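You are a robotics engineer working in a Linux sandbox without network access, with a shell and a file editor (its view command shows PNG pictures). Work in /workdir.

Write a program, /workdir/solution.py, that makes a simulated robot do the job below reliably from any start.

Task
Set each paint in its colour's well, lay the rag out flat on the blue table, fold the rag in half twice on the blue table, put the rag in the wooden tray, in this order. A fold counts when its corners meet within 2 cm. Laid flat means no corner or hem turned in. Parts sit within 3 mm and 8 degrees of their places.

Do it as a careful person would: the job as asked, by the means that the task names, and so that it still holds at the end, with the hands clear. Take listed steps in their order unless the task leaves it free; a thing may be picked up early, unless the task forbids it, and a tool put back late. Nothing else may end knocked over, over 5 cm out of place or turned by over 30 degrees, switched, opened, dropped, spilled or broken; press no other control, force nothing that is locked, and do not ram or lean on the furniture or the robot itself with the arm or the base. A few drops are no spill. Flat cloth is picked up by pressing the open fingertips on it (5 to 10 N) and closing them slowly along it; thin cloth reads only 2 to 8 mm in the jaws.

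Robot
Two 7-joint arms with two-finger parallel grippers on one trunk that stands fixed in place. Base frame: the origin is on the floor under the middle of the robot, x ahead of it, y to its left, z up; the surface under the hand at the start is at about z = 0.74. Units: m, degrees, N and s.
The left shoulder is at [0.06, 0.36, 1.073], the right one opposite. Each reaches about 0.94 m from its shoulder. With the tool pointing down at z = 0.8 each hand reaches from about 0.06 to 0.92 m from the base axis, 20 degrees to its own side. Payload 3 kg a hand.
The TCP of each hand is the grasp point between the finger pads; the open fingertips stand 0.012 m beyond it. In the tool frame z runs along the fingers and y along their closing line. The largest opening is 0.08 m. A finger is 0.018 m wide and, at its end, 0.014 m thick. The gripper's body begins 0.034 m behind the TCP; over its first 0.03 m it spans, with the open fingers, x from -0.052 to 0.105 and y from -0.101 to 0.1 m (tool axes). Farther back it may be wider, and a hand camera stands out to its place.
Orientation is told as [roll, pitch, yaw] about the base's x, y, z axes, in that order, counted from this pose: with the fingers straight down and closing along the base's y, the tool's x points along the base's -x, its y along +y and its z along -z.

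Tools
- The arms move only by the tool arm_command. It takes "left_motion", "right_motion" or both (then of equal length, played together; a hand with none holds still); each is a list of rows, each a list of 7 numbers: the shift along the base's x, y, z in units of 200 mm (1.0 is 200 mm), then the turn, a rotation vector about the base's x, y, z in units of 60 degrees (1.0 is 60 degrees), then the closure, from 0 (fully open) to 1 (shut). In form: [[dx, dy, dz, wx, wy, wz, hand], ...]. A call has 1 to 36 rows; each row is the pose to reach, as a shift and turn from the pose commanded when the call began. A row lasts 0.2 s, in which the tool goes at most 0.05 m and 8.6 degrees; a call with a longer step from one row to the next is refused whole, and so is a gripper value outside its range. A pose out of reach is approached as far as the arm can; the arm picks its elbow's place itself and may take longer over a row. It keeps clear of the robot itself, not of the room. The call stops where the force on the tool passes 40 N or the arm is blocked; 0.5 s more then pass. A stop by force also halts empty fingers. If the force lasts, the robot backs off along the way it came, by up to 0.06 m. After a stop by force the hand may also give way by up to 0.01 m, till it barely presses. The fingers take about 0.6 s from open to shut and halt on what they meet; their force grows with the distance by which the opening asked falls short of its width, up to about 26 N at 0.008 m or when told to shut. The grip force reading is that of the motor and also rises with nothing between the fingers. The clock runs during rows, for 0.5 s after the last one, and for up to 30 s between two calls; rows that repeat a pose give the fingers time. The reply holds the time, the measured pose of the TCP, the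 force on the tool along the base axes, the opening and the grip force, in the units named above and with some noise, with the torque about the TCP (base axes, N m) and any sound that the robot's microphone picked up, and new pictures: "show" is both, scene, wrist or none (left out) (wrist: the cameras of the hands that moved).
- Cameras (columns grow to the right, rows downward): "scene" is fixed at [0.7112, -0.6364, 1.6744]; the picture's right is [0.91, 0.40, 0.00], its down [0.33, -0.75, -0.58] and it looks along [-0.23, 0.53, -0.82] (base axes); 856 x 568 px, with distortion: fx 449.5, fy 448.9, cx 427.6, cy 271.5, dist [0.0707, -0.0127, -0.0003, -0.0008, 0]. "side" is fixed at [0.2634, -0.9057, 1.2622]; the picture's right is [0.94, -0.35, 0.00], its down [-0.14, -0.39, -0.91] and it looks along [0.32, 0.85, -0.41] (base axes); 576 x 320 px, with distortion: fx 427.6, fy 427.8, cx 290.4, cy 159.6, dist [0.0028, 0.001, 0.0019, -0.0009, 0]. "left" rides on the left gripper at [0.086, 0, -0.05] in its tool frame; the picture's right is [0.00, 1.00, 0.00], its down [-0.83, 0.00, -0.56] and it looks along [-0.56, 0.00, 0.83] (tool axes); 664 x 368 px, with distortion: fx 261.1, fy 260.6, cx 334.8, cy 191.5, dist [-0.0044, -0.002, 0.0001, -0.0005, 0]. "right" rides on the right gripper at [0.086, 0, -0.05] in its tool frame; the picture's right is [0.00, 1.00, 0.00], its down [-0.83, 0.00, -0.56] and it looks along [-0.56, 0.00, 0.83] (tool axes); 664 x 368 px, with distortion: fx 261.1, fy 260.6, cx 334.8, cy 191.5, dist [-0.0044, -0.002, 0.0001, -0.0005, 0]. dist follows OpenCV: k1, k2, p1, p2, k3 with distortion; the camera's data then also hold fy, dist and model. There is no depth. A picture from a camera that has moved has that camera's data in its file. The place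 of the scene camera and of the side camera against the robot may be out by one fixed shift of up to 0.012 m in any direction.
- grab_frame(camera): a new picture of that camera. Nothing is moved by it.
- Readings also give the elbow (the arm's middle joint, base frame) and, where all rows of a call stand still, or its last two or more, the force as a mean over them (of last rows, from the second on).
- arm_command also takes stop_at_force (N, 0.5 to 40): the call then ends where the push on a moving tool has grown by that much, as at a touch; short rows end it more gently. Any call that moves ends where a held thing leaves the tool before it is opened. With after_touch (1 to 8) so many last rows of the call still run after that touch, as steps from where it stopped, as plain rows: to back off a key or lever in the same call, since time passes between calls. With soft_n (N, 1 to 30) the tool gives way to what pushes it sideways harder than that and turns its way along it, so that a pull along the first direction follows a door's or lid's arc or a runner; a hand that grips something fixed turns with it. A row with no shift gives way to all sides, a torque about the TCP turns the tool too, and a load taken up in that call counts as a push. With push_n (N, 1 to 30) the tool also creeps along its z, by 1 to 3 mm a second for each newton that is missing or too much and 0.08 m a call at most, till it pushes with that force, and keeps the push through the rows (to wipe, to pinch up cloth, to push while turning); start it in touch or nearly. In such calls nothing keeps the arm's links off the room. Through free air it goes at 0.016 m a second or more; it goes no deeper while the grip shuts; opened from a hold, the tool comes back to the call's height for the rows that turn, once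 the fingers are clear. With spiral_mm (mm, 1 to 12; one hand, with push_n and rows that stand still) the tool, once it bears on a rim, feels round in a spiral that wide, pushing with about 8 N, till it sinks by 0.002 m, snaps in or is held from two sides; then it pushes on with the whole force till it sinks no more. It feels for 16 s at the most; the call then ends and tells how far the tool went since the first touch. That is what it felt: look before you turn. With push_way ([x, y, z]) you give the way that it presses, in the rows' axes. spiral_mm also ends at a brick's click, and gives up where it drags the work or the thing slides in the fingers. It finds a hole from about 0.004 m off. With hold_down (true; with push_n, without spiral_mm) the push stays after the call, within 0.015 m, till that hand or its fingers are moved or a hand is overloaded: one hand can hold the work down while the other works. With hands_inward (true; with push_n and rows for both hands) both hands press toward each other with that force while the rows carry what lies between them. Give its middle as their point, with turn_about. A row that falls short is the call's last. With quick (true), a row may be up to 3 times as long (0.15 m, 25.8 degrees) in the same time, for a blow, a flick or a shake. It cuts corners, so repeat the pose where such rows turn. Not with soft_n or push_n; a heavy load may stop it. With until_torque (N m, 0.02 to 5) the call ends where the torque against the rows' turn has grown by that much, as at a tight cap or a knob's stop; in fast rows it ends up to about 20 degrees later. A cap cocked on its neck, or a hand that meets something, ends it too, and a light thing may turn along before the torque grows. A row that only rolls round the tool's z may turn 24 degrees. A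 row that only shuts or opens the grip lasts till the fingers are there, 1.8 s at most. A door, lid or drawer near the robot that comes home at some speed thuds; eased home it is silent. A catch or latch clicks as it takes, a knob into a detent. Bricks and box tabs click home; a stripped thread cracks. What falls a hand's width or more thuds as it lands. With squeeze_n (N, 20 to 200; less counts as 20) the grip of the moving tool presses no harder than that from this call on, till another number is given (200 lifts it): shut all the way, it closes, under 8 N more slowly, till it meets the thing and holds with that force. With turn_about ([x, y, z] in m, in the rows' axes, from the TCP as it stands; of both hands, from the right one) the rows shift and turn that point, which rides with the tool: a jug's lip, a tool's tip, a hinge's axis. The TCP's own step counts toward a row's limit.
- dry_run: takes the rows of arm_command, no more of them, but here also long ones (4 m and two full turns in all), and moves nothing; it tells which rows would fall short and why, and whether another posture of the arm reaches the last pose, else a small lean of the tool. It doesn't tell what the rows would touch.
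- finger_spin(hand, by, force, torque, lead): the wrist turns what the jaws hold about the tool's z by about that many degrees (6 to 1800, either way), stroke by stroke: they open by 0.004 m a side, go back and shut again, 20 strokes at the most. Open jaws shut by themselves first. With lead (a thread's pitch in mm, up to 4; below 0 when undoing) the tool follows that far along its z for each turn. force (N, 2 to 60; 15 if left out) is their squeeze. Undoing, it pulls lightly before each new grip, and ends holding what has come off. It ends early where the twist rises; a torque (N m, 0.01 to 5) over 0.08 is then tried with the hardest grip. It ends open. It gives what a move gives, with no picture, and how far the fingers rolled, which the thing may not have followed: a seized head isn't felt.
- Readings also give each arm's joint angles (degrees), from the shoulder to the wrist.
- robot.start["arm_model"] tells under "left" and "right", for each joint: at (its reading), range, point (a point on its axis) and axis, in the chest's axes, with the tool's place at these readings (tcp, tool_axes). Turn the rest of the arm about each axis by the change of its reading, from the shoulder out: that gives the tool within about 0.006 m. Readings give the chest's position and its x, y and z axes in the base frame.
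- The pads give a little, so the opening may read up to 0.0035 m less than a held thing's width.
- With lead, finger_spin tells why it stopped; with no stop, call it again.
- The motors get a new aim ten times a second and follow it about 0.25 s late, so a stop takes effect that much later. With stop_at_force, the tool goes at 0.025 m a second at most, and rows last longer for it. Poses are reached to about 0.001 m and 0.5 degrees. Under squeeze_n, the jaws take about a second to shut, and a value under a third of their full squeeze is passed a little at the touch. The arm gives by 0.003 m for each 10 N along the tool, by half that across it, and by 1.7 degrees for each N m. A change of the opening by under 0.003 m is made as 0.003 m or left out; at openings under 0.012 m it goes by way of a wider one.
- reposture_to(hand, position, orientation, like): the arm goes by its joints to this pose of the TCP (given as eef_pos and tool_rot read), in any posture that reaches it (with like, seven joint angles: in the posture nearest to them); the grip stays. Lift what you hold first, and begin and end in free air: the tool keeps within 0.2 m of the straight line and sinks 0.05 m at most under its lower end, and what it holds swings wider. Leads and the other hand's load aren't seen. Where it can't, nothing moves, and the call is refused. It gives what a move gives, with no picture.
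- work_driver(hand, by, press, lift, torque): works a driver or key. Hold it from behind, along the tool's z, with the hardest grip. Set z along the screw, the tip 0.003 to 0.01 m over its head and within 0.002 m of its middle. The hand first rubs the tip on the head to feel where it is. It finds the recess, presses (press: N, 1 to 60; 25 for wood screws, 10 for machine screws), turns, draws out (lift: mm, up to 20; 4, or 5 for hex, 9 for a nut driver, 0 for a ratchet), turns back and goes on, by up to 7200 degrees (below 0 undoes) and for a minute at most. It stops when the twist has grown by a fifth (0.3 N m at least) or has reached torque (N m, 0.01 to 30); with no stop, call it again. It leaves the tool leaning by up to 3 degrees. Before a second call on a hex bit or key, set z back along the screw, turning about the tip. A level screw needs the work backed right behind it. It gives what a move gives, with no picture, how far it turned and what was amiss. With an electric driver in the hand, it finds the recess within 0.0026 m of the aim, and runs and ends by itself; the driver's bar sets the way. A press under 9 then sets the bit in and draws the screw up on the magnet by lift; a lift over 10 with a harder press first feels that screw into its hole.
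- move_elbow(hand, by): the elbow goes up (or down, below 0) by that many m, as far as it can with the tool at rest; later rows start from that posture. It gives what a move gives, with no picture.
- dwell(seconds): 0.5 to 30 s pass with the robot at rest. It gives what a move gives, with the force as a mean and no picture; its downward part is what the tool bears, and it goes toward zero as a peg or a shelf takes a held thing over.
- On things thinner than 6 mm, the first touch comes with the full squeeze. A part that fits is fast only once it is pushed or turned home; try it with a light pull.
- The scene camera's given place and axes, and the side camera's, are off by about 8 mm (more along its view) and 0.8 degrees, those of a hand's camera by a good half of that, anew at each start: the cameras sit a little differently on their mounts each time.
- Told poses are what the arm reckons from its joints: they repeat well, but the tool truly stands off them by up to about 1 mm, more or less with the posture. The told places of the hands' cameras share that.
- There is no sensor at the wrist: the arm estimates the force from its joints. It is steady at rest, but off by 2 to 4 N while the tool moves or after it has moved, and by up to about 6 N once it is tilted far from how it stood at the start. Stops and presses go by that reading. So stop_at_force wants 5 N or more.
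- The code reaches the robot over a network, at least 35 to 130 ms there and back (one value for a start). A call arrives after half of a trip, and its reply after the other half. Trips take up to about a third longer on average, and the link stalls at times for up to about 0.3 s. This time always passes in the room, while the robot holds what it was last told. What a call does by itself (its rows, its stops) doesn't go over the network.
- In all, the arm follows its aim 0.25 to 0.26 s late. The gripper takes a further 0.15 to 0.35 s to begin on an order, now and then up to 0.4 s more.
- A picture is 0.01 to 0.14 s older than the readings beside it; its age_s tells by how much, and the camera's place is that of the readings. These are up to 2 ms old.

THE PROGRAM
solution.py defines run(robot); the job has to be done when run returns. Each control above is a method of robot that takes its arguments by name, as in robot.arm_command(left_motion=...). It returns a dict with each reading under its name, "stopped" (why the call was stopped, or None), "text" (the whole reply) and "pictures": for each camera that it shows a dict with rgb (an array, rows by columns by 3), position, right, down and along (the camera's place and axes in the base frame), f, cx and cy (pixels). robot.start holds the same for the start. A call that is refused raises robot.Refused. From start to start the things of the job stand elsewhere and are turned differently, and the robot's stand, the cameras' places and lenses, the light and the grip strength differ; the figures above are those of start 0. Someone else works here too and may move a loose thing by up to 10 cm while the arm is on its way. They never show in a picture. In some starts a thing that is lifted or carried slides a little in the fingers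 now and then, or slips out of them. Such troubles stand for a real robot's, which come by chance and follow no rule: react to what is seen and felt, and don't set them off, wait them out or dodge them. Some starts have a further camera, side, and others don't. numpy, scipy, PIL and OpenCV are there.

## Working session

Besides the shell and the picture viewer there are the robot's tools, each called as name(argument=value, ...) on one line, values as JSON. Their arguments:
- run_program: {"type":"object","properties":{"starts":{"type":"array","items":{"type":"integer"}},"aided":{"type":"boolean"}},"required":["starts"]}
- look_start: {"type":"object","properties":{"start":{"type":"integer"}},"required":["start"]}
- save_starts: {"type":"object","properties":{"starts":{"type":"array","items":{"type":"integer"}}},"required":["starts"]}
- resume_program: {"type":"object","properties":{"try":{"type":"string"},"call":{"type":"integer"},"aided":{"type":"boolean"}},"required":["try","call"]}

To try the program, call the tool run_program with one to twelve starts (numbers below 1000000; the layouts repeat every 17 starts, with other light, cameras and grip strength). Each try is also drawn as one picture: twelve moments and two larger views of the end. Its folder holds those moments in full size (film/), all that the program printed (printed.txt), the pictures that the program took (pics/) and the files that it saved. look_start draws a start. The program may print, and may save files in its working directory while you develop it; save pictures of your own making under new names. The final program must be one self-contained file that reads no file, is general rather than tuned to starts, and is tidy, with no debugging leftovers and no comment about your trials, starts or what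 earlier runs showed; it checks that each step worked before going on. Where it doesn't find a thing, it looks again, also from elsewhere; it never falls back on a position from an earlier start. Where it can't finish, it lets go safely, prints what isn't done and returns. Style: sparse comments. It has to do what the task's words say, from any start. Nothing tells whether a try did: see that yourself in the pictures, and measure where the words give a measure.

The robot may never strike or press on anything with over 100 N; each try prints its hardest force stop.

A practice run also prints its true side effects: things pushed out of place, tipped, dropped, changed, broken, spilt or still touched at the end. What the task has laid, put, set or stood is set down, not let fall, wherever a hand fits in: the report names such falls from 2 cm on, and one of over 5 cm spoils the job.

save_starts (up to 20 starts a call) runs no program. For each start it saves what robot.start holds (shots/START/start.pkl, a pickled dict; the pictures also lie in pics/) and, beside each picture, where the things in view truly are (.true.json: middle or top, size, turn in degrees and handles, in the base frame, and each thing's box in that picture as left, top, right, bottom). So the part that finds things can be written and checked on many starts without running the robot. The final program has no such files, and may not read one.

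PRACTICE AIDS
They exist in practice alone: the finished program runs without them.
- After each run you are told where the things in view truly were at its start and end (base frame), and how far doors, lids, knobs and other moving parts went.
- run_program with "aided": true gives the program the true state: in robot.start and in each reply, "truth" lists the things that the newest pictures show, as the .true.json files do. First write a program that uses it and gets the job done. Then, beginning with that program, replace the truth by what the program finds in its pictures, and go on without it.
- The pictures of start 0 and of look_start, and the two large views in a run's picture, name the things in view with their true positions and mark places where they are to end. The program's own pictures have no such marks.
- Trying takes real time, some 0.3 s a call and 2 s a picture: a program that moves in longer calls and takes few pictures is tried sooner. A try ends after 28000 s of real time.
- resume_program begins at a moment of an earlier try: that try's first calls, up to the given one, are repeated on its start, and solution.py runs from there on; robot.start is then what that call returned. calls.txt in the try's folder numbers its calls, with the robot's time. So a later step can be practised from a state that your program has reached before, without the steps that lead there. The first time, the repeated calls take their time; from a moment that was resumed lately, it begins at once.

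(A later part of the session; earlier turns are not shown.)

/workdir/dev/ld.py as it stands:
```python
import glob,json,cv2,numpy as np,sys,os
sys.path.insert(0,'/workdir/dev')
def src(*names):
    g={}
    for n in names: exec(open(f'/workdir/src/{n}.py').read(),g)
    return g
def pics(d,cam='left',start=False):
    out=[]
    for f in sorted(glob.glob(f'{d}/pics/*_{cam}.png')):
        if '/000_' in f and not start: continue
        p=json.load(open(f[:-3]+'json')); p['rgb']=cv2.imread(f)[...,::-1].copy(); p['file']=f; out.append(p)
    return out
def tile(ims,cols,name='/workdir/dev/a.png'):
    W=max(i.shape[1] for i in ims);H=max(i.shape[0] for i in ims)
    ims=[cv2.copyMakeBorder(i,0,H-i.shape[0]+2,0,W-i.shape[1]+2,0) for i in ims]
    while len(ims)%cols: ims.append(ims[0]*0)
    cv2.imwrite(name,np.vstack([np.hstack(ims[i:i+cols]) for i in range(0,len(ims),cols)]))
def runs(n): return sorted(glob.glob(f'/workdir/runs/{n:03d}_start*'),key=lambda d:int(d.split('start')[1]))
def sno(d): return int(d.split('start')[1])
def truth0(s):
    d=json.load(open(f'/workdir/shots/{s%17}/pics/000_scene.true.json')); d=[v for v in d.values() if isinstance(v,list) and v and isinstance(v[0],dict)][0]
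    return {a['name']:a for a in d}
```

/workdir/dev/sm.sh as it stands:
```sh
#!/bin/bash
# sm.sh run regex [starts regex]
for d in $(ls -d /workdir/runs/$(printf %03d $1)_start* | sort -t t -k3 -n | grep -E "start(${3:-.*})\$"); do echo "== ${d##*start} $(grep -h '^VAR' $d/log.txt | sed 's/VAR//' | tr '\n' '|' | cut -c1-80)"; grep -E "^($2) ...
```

View /workdir/dev/a.png

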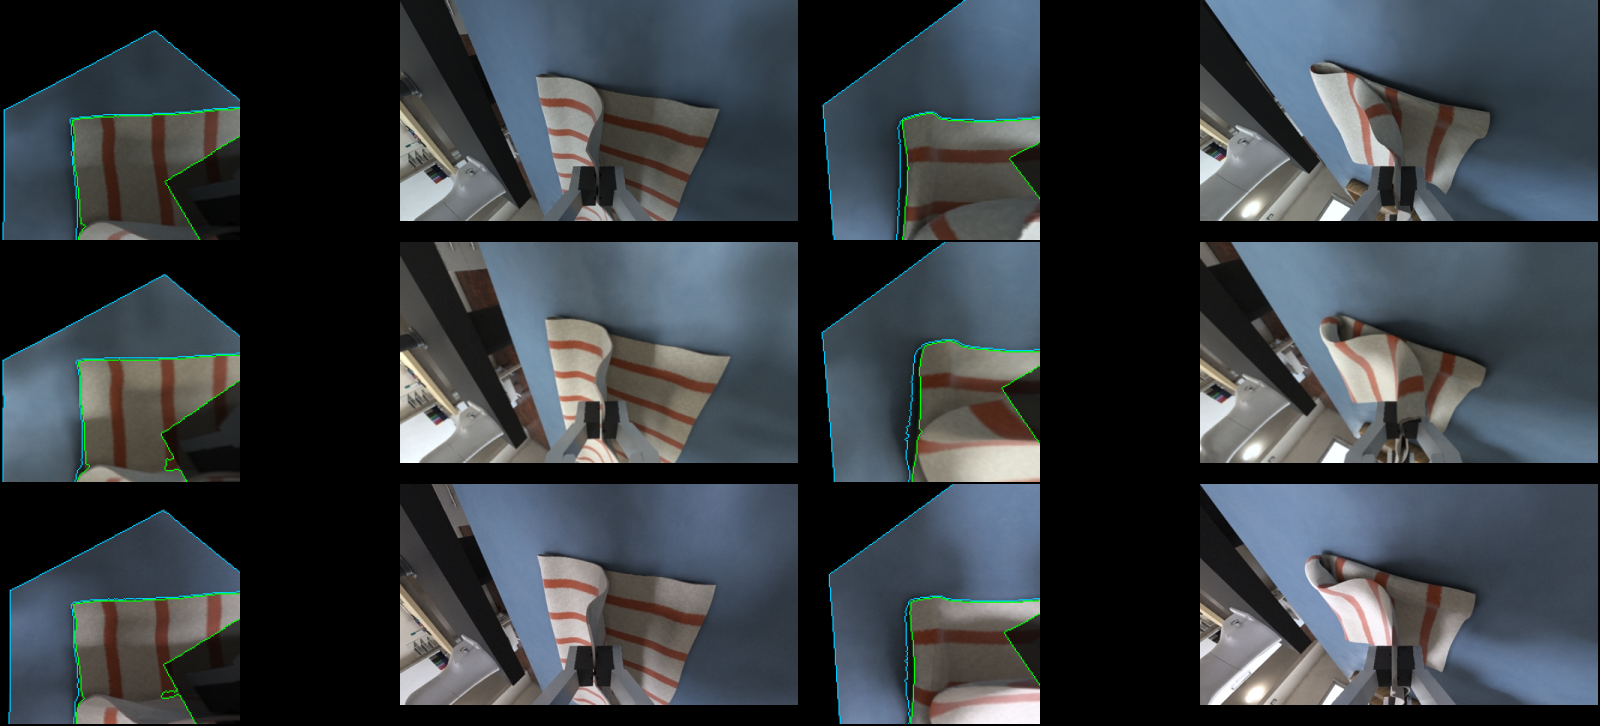

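```bash
cd /workdir && for s in 16 9 4; do echo == $s; awk '/>> scoop from second_fold/{f=1} /look from second_fold/{if(f&&g)exit} /N shut_second/{g=1} f' runs/055_start$s/log.txt | grep -E '^    [lr] |TEXT' | sed -E 's/ F=.*q=/ /' | cut -c1-110 | awk '/^    l/{l=$0;next} /^    r/{sub(/.*\] \[.*\] \[/,"[",l); print $0, " L", l; l=""; next} {print}' | sed -n '1,12p'; done; awk '/>> scoop from first_fold/{f=1} /N shut_first/{exit} f' runs/055_start23/log.txt | cut -c1-190 | sed -n '8,24p'
```

```text
== 16
    r [0.4505, -0.1071, 0.9115] [0.0, -12.1, 90.1] [76, 0, -44, 147, 22, 28, -78]  L [22, -1, 9, 148, 23, 28, -79]
    r [0.4512, -0.1066, 0.9118] [-45.6, -8.3, 98.6] [74, 0, -43, 147, -141, 16, 73]  L [20, 0, 10, 148, -144, 16, 76]
    r [0.3857, -0.0573, 0.8142] [-42.6, -9.0, 98.0] [76, 17, -30, 145, -142, 22, 96]  L [26, 14, 16, 149, -139, 30, 82]
    r [0.4087, -0.057, 0.7433] [-42.6, -9.0, 98.1] [57, 29, -12, 138, -148, 30, 101]  L [26, 29, 15, 142, -147, 37, 86]
    r [0.3951, -0.0565, 0.7644] [-45.6, -8.3, 98.7] [60, 25, -12, 143, -144, 33, 97]  L [27, 24, 16, 146, -144, 40, 86]
    r [0.3952, -0.0564, 0.7645] [-45.6, -8.3, 98.7] [60, 25, -12, 143, -144, 33, 97]  L [27, 24, 16, 146, -144, 41, 86]
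    r [0.45, -0.0563, 0.8557] [-22.6, -11.1, 94.4] [60, 22, -30, 127, -134, -12, 78]  L [33, 15, -7, 140, -96, -3, 31]
    r [0.5078, -0.0483, 0.8662] [-9.7, -12.2, 91.9] [35, 34, -6, 101, -164, -33, 107]  L [-15, 21, 42, 137, -23, 16, -46]
    TEXT right hand out of reach, approached as far as the arm can: row 4 (row 4: joint 5, 6 at its end (1 is 
    r [0.5105, -0.0484, 0.8638] [-9.6, -12.2, 91.8] [35, 34, -6, 100, -163, -33, 107]  L [-15, 24, 42, 134, -22, 19, -48]
    TEXT right hand out of reach, approached as far as the arm can: row 1 (row 1: joint 5, 6 at its end (1 is 
    r [0.5101, -0.0481, 0.8641] [-9.7, -12.2, 91.8] [35, 34, -6, 100, -163, -33, 107]  L [-15, 24, 42, 134, -22, 19, -48]
== 9
    r [0.4503, -0.1225, 0.9112] [-0.4, -11.9, 89.7] [76, -2, -46, 149, 20, 27, -77]  L [14, 0, 19, 147, 22, 28, -77]
    r [0.4507, -0.1217, 0.9116] [-45.8, -8.6, 98.6] [69, -1, -40, 148, -144, 16, 75]  L [14, 1, 17, 146, -139, 16, 72]
    r [0.3872, -0.0736, 0.8153] [-42.8, -8.6, 98.2] [72, 15, -28, 147, -144, 24, 95]  L [21, 15, 23, 148, -136, 32, 78]
    r [0.4091, -0.0726, 0.7422] [-42.2, -8.9, 98.1] [53, 29, -10, 140, -151, 30, 101]  L [20, 30, 21, 141, -144, 39, 82]
    r [0.3951, -0.0726, 0.7646] [-45.6, -8.5, 98.3] [56, 24, -10, 145, -146, 34, 98]  L [22, 26, 22, 145, -141, 42, 82]
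    r [0.3951, -0.0727, 0.7646] [-45.6, -8.5, 98.3] [56, 24, -10, 145, -146, 34, 98]  L [22, 26, 22, 145, -141, 42, 82]
    r [0.4487, -0.0719, 0.8557] [-22.6, -11.3, 94.6] [54, 20, -25, 129, -138, -11, 80]  L [20, 16, 8, 139, -93, 1, 28]
    r [0.6561, -0.0619, 0.8103] [24.3, -10.8, 85.2] [-9, 60, 42, 80, -18, 69, -57]  L [-8, 60, 41, 80, -16, 68, -57]
    r [0.6803, -0.064, 0.788] [24.6, -11.1, 85.1] [-6, 66, 41, 70, -18, 72, -59]  L [-5, 66, 39, 69, -17, 72, -59]
    r [0.6802, -0.0641, 0.7878] [24.6, -11.1, 85.1] [-6, 66, 41, 70, -18, 72, -59]  L [-5, 66, 39, 70, -17, 72, -59]
    r [0.6975, -0.0638, 0.7922] [24.7, -11.1, 85.1] [-4, 69, 40, 63, -18, 76, -60]  L [-2, 69, 39, 61, -16, 76, -60]
    r [0.6982, -0.0647, 0.862] [24.6, -11.0, 85.1] [-5, 62, 42, 65, -16, 80, -59]  L [-4, 62, 40, 64, -14, 80, -59]
== 4
    r [0.5013, -0.0611, 0.9114] [0.0, -11.9, 90.0] [62, 11, -28, 134, 28, 33, -80]  L [3, 3, 19, 143, 20, 31, -85]
    r [0.501, -0.0605, 0.912] [-45.5, -8.5, 98.4] [23, 9, 8, 136, -131, 15, 64]  L [8, 4, 14, 142, -159, 12, 84]
    r [0.4357, -0.0107, 0.8143] [-42.8, -9.0, 98.2] [28, 22, 14, 136, -132, 28, 73]  L [14, 15, 18, 146, -150, 27, 83]
    r [0.4589, -0.0118, 0.7429] [-42.6, -9.0, 98.3] [26, 35, 15, 129, -140, 32, 78]  L [12, 30, 18, 140, -157, 34, 85]
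    r [0.4453, -0.01, 0.7645] [-45.8, -8.3, 98.4] [28, 30, 15, 133, -138, 36, 77]  L [13, 25, 19, 144, -155, 38, 85]
    r [0.4454, -0.0101, 0.7644] [-45.8, -8.3, 98.3] [28, 30, 15, 133, -138, 36, 77]  L [13, 25, 19, 144, -155, 38, 85]
    r [0.4436, -0.0098, 0.8566] [-22.3, -11.0, 94.7] [25, 17, 9, 138, -80, 4, 19]  L [29, 13, -7, 140, -118, -5, 48]
    r [0.6621, -0.0003, 0.8098] [24.3, -11.0, 85.1] [0, 65, 40, 69, -16, 72, -55]  L [-20, 62, 49, 83, -25, 71, -57]
    r [0.6945, -0.0075, 0.7869] [24.3, -10.9, 85.1] [5, 73, 38, 53, -16, 77, -58]  L [-14, 68, 47, 72, -26, 73, -59]
    r [0.694, -0.0071, 0.7873] [24.8, -11.0, 84.9] [5, 74, 38, 52, -16, 78, -58]  L [-14, 68, 47, 72, -26, 73, -59]
    r [0.7121, -0.0074, 0.7922] [20.8, -13.5, 86.0] [4, 73, 38, 52, -16, 74, -60]  L [-11, 71, 46, 64, -26, 77, -60]
    r [0.7118, -0.0073, 0.8613] [20.8, -13.5, 85.9] [3, 66, 40, 55, -15, 78, -58]  L [-14, 65, 50, 66, -25, 82, -58]
    r [0.4, -0.1935, 0.9125] [-45.2, 0.0, 90.0] F=[1.0, 2.4, -0.9] gap=0.0662 gf=0.0 q=[32, -14, -7, 164, -123, 23, 53]
#105 t=204.1 (2s) 5 
    l [0.244, 0.1342, 0.8052] [20.0, -0.1, -90.3] F=[2.4, -1.0, 0.0] gap=0.0775 gf=0.1 q=[43, 3, 1, 166, -104, 14, 56]
    r [0.244, -0.1438, 0.8046] [-19.7, 0.2, 89.7] F=[-1.2, 1.1, -1.4] gap=0.0782 gf=0.0 q=[40, 2, 3, 167, -105, 14, 56]
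#106 t=205.9 (3s) 6 
    l [0.2605, 0.1339, 0.746] [19.9, -0.1, -89.8] F=[0.0, 1.2, -0.6] gap=0.0775 gf=0.1 q=[40, 19, 4, 156, -123, 18, 77]
    r [0.26, -0.1434, 0.7461] [-20.1, -0.2, 90.3] F=[0.0, 1.3, 0.9] gap=0.0782 gf=0.0 q=[40, 18, 3, 157, -127, 18, 79]
#107 pic left
#108 pic right
#109 t=208.0 (5s) 7 
    l [0.248, 0.1339, 0.7696] [32.1, 0.1, -90.1] F=[2.2, 1.5, -2.2] gap=0.0296 gf=0.2 q=[46, 12, 8, 164, -118, 31, 80]
    r [0.248, -0.1433, 0.7697] [-32.0, 0.0, 89.9] F=[0.3, 0.5, 0.4] gap=0.0302 gf=0.1 q=[46, 11, 7, 164, -120, 31, 81]
#110 pic left
#111 pic right
#112 t=210.5 (7s) 2 squeeze_n=26
    l [0.2481, 0.1341, 0.7697] [32.1, 0.1, -90.1] F=[2.2, 1.5, -2.3] gap=0.0 gf=13.8 q=[46, 12, 8, 164, -118, 31, 80]
    r [0.248, -0.1432, 0.7697] [-32.1, 0.0, 89.9] F=[0.4, 0.7, 0.2] gap=0.0016 gf=24.3 q=[46, 11, 7, 164, -120, 31, 81]
```

```bash
cd /workdir/dev && python - <<'E'
from ld import *
ims=[]
for s,names in ((23,['scoop1_l','scoop2_l','scoop1_r']),(6,['scoop1_l','scoop2_l','scoop2_r']),(6,['scoop5_r','scoop6_r','scoop3_r']),(0,['scoop1_l','scoop2_l','scoop5_r'])):
    for n in names:
        im=cv2.imread(f'/workdir/runs/055_start{s}/v_{n}.png')[110:368,110:560]; cv2.putText(im,f'{s} {n}',(3,16),0,.6,(0,255,255),1); ims.append(im)
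tile(ims,3)
E
cd ..; dev/sm.sh 55 'UV (first_fold1|shut_first|take_square2|shut_take|tray1)' '6|23|1|8'
```

```text
== 1  0.04|
 STOP row 1 (right hand): 40 N 
first_fold1 u [-19 -22 295 295] v [166 -152 -150 167] z [-10 3 1 1] max 449 top 7
shut_first_fold1 u [-13 -8 295 295] v [161 -147 -151 167] z [22 32 1 1] max 438 top 32
take_square2 u [-29 -26 -25 -24] v [-51 -47 -43 -47] z [6 6 13 -15] max 28 top 34
shut_take_square1 u [-14 -12 -12 -2] v [-53 -48 -43 -44] z [41 40 43 27] max 20 top 43
tray1 u [-77 -78 -80 -81] v [-88 -80 -77 -83] z [25 24 31 17] max 15 top 41
== 6  0.04|
first_fold1 u [-18 -17 300 293] v [157 -159 -153 166] z [-13 3 1 1] max 449 top 7
shut_first_fold1 u [10 3 300 294] v [154 -153 -153 166] z [21 30 1 1] max 432 top 32
take_square2 u [-25 -23 -25 -21] v [-54 -55 -48 -51] z [0 4 9 -19] max 28 top 33
shut_take_square1 u [-3 -3 -6 9] v [-56 -56 -48 -60] z [37 39 44 9] max 39 top 44
tray1 u [-65 -64 -69 -59] v [-85 -83 -78 -80] z [32 32 42 6] max 37 top 46
== 8  0.04|
first_fold1 u [-17 -21 296 298] v [160 -157 -155 159] z [-10 3 1 1] max 449 top 7
shut_first_fold1 u [-12 -6 296 298] v [155 -154 -155 159] z [20 29 1 1] max 437 top 29
take_square2 u [-27 -26 -23 -25] v [-53 -52 -45 -47] z [5 7 13 -13] max 26 top 34
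shut_take_square1 u [-13 -12 -12 -8] v [-55 -54 -47 -39] z [37 38 38 30] max 18 top 38
tray1 u [-76 -75 -78 -86] v [-91 -87 -79 -83] z [16 17 24 6] max 20 top 42
== 23  0.03|
first_fold1 u [-19 -23 295 296] v [161 -155 -157 159] z [-11 2 1 1] max 447 top 7
shut_first_fold1 u [-19 -11 295 296] v [160 -156 -157 160] z [-11 14 1 1] max 446 top 14
TROUBLE the hands can't get under the table's edge
```

View /workdir/dev/a.png

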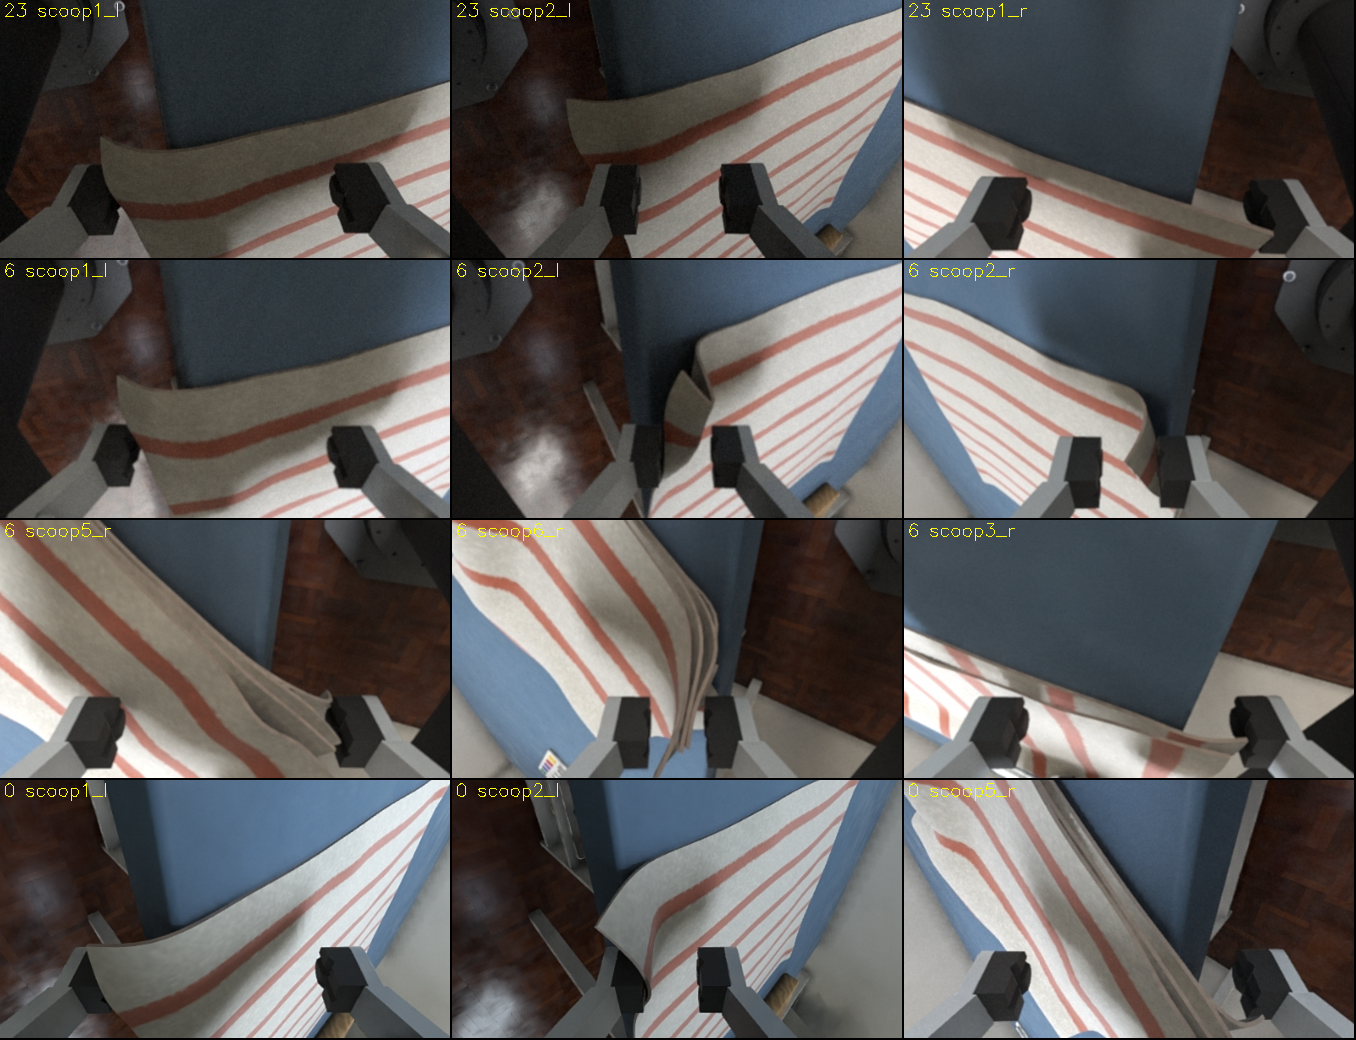

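```bash
cd /workdir && cat mk.sh && wc -l src/*.py dev/*.py && cat src/core.py
```

```text
#!/bin/bash
# mk.sh devfile | mk.sh final
cd /workdir; S="src/core.py src/see.py src/patch.py src/paints.py src/table.py src/cloth.py"
if [ $1 = final ]; then cat $S src/main.py | grep -v '^ *log(' > solution.py; else cat $S src/main.py dev/spy.py dev/hook.py dev/$1.py > solution.py; fi
python -m pyflakes solution.py 2>/dev/null; python -c "import ast;ast.parse(open('/workdir/solution.py').read())"
   387 src/cloth.py
   209 src/core.py
     0 src/main.py
   225 src/paints.py
    67 src/patch.py
    60 src/see.py
   118 src/table.py
   211 dev/base0.py
    15 dev/c1.py
    14 dev/col.py
     9 dev/crop.py
    27 dev/dry.py
    25 dev/e1.py
    12 dev/e10.py
    44 dev/e11.py
    45 dev/e12.py
    11 dev/e13.py
    15 dev/e14.py
    17 dev/e15.py
    15 dev/e16.py
    22 dev/e17.py
    10 dev/e18.py
    24 dev/e19.py
    29 dev/e2.py
    21 dev/e20.py
    19 dev/e21.py
    12 dev/e22.py
    13 dev/e23.py
    11 dev/e24.py
    16 dev/e25.py
     2 dev/e26.py
     2 dev/e27.py
    37 dev/e3.py
    23 dev/e4.py
    39 dev/e5.py
    42 dev/e6.py
    24 dev/e6a.py
    31 dev/e7.py
    19 dev/e8.py
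    14 dev/e9.py
    45 dev/fake.py
    53 dev/hook.py
    27 dev/ik.py
    18 dev/k1.py
    26 dev/k2.py
    11 dev/k3.py
    48 dev/lay.py
    22 dev/ld.py
    19 dev/m1.py
    13 dev/mont.py
    19 dev/mv.py
    15 dev/off.py
     8 dev/p1.py
    14 dev/q1.py
     9 dev/q10.py
     9 dev/q11.py
    42 dev/q12.py
    17 dev/q2.py
    16 dev/q3.py
    17 dev/q4.py
    22 dev/q5.py
    24 dev/q6.py
    24 dev/q7.py
    35 dev/q8.py
    23 dev/q9.py
    13 dev/r1.py
    11 dev/rect.py
    11 dev/sheet.py
    37 dev/spy.py
    17 dev/t1.py
    37 dev/t2.py
    16 dev/t3.py
    13 dev/t4.py
     5 dev/t5.py
     6 dev/t6.py
    11 dev/t7.py
    10 dev/vs.py
    33 dev/vt.py
    13 dev/vt2.py
    11 dev/vt3.py
   237 dev/x.py
    70 dev/y.py
    60 dev/z.py
  3123 total
"""Sets the paints in their wells, lays the rag flat, folds it twice and puts it in the wooden tray."""
import itertools

import cv2
import numpy as np
from scipy.optimize import least_squares
from scipy.spatial.transform import Rotation

cv2.setNumThreads(1)

HANDS = ('left', 'right')
SIDE = {'left': 1, 'right': -1}
SHOULDER = {'left': np.array([0.06, 0.36, 1.073]), 'right': np.array([0.06, -0.36, 1.073])}
CAMERA_MOUNT = np.array([0.086, 0.0, -0.05])
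CAMERA_PITCH = 34.0
SIGHT = np.array([-0.47, 0.0, 0.88])
TABLE_Z = 0.74
OPEN = 0.08
FINGERTIP = 0.012
FINGER_HULL = [(x, y, z) for x in (-0.012, 0.012) for y, z in ((-0.002, 0.014), (0.018, 0.014), (0.034, -0.05), (-0.002, -0.05))]
FULL_STRETCH = 0.703


class Trouble(Exception):
    """A step can't be done."""


def way(angle):
    return np.array([np.cos(np.radians(angle)), np.sin(np.radians(angle))])


def frame(angle):
    return np.array([way(angle), way(angle + 90)])


def bearing(v):
    return float(np.degrees(np.arctan2(v[1], v[0])))


def unit(v):
    return v / max(np.linalg.norm(v), 1e-9)


def wrap(angle, period=360.0):
    return (angle + period / 2) % period - period / 2


def at(xy, z):
    return np.array([xy[0], xy[1], z])


def facing(yaw, pitch=0.0, roll=0.0):
    """Tool axes. The fingers close across the yaw; the camera is on the side opposite to it."""
    return Rotation.from_euler('xyz', [roll, pitch, yaw], degrees=True).as_matrix() @ np.diag([-1.0, 1.0, -1.0])


def tipped(axes, toward, angle):
    """The axes with the fingers swung toward a bearing."""
    return Rotation.from_rotvec(at(way(toward - 90), 0) * angle, degrees=True).as_matrix() @ axes


def stretch(hand, point, axes):
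    """Distance from the shoulder to the wrist."""
    z = axes[:, 2]
    d = point - 0.207 * z - SHOULDER[hand]
    return np.linalg.norm(d - 0.088 * unit(d - (d @ z) * z))


def within_reach(hand, point, axes):
    """The axes, swung outward no more than the reach demands."""
    out = bearing(point - SHOULDER[hand])
    leaning = axes
    for angle in np.arange(0.5, 45, 0.5):
        if stretch(hand, point, leaning) < FULL_STRETCH:
            break
        leaning = tipped(axes, out, angle)
    return leaning


def free_yaw(hand, point):
    """The yaw at the middle of the wrist's range."""
    return bearing(point[:2] - SHOULDER[hand][:2]) + (45 if hand == 'right' else -45)


def yaw_margin(hand, point, yaw):
    """Degrees left to the wrist's stop."""
    return 164 - abs(wrap(yaw - free_yaw(hand, point)))


def angle_between(a, b):
    return np.degrees(np.arccos(np.clip((np.trace(a @ b.T) - 1) / 2, -1, 1)))


def between(hand, start, goal, count):
    """Poses on the way to a goal, turning the way round that the wrist can go."""
    def numbers(point, axes, opening):
        roll, pitch, yaw = Rotation.from_matrix(axes @ facing(0)).as_euler('xyz', degrees=True)
        middle = free_yaw(hand, point)
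        return np.r_[point, middle + wrap(yaw - middle), pitch, roll, opening]
    a, b = numbers(*start), numbers(*goal)
    steps = [a + (b - a) * (i + 1) / count for i in range(count)]
    return [(s[:3], within_reach(hand, s[:3], facing(*s[3:6])), s[6]) for s in steps]


class Rig:
    """The two arms, moved through way points (position, axes, opening); None keeps a value."""

    def __init__(self, robot):
        self.robot = robot
        self.reply = robot.start
        self.opening = {h: OPEN for h in HANDS}
        self.camera_error = {h: np.zeros(6) for h in HANDS}

    def place(self, hand):
        return np.array(self.reply[hand + '_eef_pos'], float)

    def axes(self, hand):
        roll, pitch, yaw = self.reply[hand + '_tool_rot']
        return facing(yaw, pitch, roll)

    def gap(self, hand):
        return self.reply[hand + '_finger_gap']

    def rows(self, paths, step, count):
        now = {h: (self.place(h), self.axes(h), self.opening[h]) for h in paths}
        rows = {h: [] for h in paths}
        for points in zip(*paths.values()):
            goal = {h: [old if new is None else new for new, old in zip(point, now[h])] for h, point in zip(paths, points)}
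            n = max([count] + [int(np.ceil(np.linalg.norm(goal[h][0] - now[h][0]) / step)) for h in paths])
            for _ in range(8):
                part = {h: between(h, now[h], goal[h], n) for h in paths}
                turn = max(angle_between(a[1], b[1]) for h in paths for a, b in zip([now[h]] + part[h], part[h]))
                if turn < 8.3:
                    break
                n = max(n + 1, int(n * min(turn / 8.3, 2)))
            for h in paths:
                rows[h] += part[h]
                now[h] = part[h][-1]
        return rows

    def motion(self, hand, poses):
        here, axes = self.place(hand), self.axes(hand)
        return [np.r_[(p - here) / 0.2, Rotation.from_matrix(a @ axes.T).as_rotvec(degrees=True) / 60,
                      np.clip(1 - opening / OPEN, 0, 1)].tolist() for p, a, opening in poses]

    def move(self, step=0.045, count=1, rest=0, **options):
        """Returns whether all rows ran."""
        paths = {h: options.pop(h) for h in HANDS if h in options}
        rows = self.rows({h: p if isinstance(p, list) else [p] for h, p in paths.items()}, step, count)
        rows = {h: r + r[-1:] * rest for h, r in rows.items()}
        total = len(next(iter(rows.values())))
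        size = int(np.ceil(total / np.ceil(total / 36)))
        for first in range(0, total, size):
            motion = {h + '_motion': self.motion(h, r[first:first + size]) for h, r in rows.items()}
            self.opening.update({h: r[first:first + size][-1][2] for h, r in rows.items()})
            self.reply = self.robot.arm_command(**motion, **options)
            if self.reply['stopped'] or 'out of reach' in self.reply['text']:
                return False
        return True

    def shift(self, hands, by, opening=None, **options):
        return self.move(**{h: (self.place(h) + by, None, opening) for h in hands}, **options)

    def grip(self, hands, opening, **options):
        return self.move(**{h: (None, None, opening) for h in hands}, **options)

    def raise_elbow(self, hand):
        try:
            self.reply = self.robot.move_elbow(hand=hand, by=0.2)
        except self.robot.Refused:
            pass

    def reposture(self, hand, point, axes, like):
        turn = Rotation.from_matrix(axes @ facing(0)).as_euler('xyz', degrees=True)
        self.reply = self.robot.reposture_to(hand=hand, position=point.tolist(), orientation=turn.tolist(), like=like)

    def view(self, hand):
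        view = View(self.robot.grab_frame(camera=hand)['pictures'][hand], self.camera_error[hand])
        for side in (1, -1):
            finger = [(x, side * (self.gap(hand) / 2 + y), z) for x, y, z in FINGER_HULL]
            view.hide(self.place(hand) + finger @ self.axes(hand).T)
        return view

    def look(self, hand, spot, height, yaw, forward=0.0, opening=OPEN):
        """A picture of a spot on the table; the camera looks down and some degrees forward."""
        spot = np.asarray(spot)
        for lean in range(45):
            axes = tipped(facing(yaw, CAMERA_PITCH - forward), bearing(spot - SHOULDER[hand][:2]), lean)
            sight = axes @ SIGHT
            point = at(spot, TABLE_Z) + sight * height / sight[2] - axes @ CAMERA_MOUNT
            if stretch(hand, point, axes) < FULL_STRETCH:
                break
        self.travel(hand, point, axes, opening)
        return self.view(hand)

    def travel(self, hand, point, axes, opening=None, over=0.84):
        """To a pose, keeping above a height on the way."""
        here = self.place(hand)
        path = [(point, axes, opening)]
        if here[2] < over - 0.005:
            path.insert(0, (at(here, over), None, None))
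        if point[2] < over - 0.005:
            path.insert(-1, (at(point, over), axes, opening))
        return self.move(**{hand: path}, rest=1)

    def stand_aside(self, hand):
        point = np.array([0.45, 0.42 * SIDE[hand], 1.0])
        if np.linalg.norm(self.place(hand) - point) > 0.02:
            self.travel(hand, point, facing(-60 * SIDE[hand]))
```

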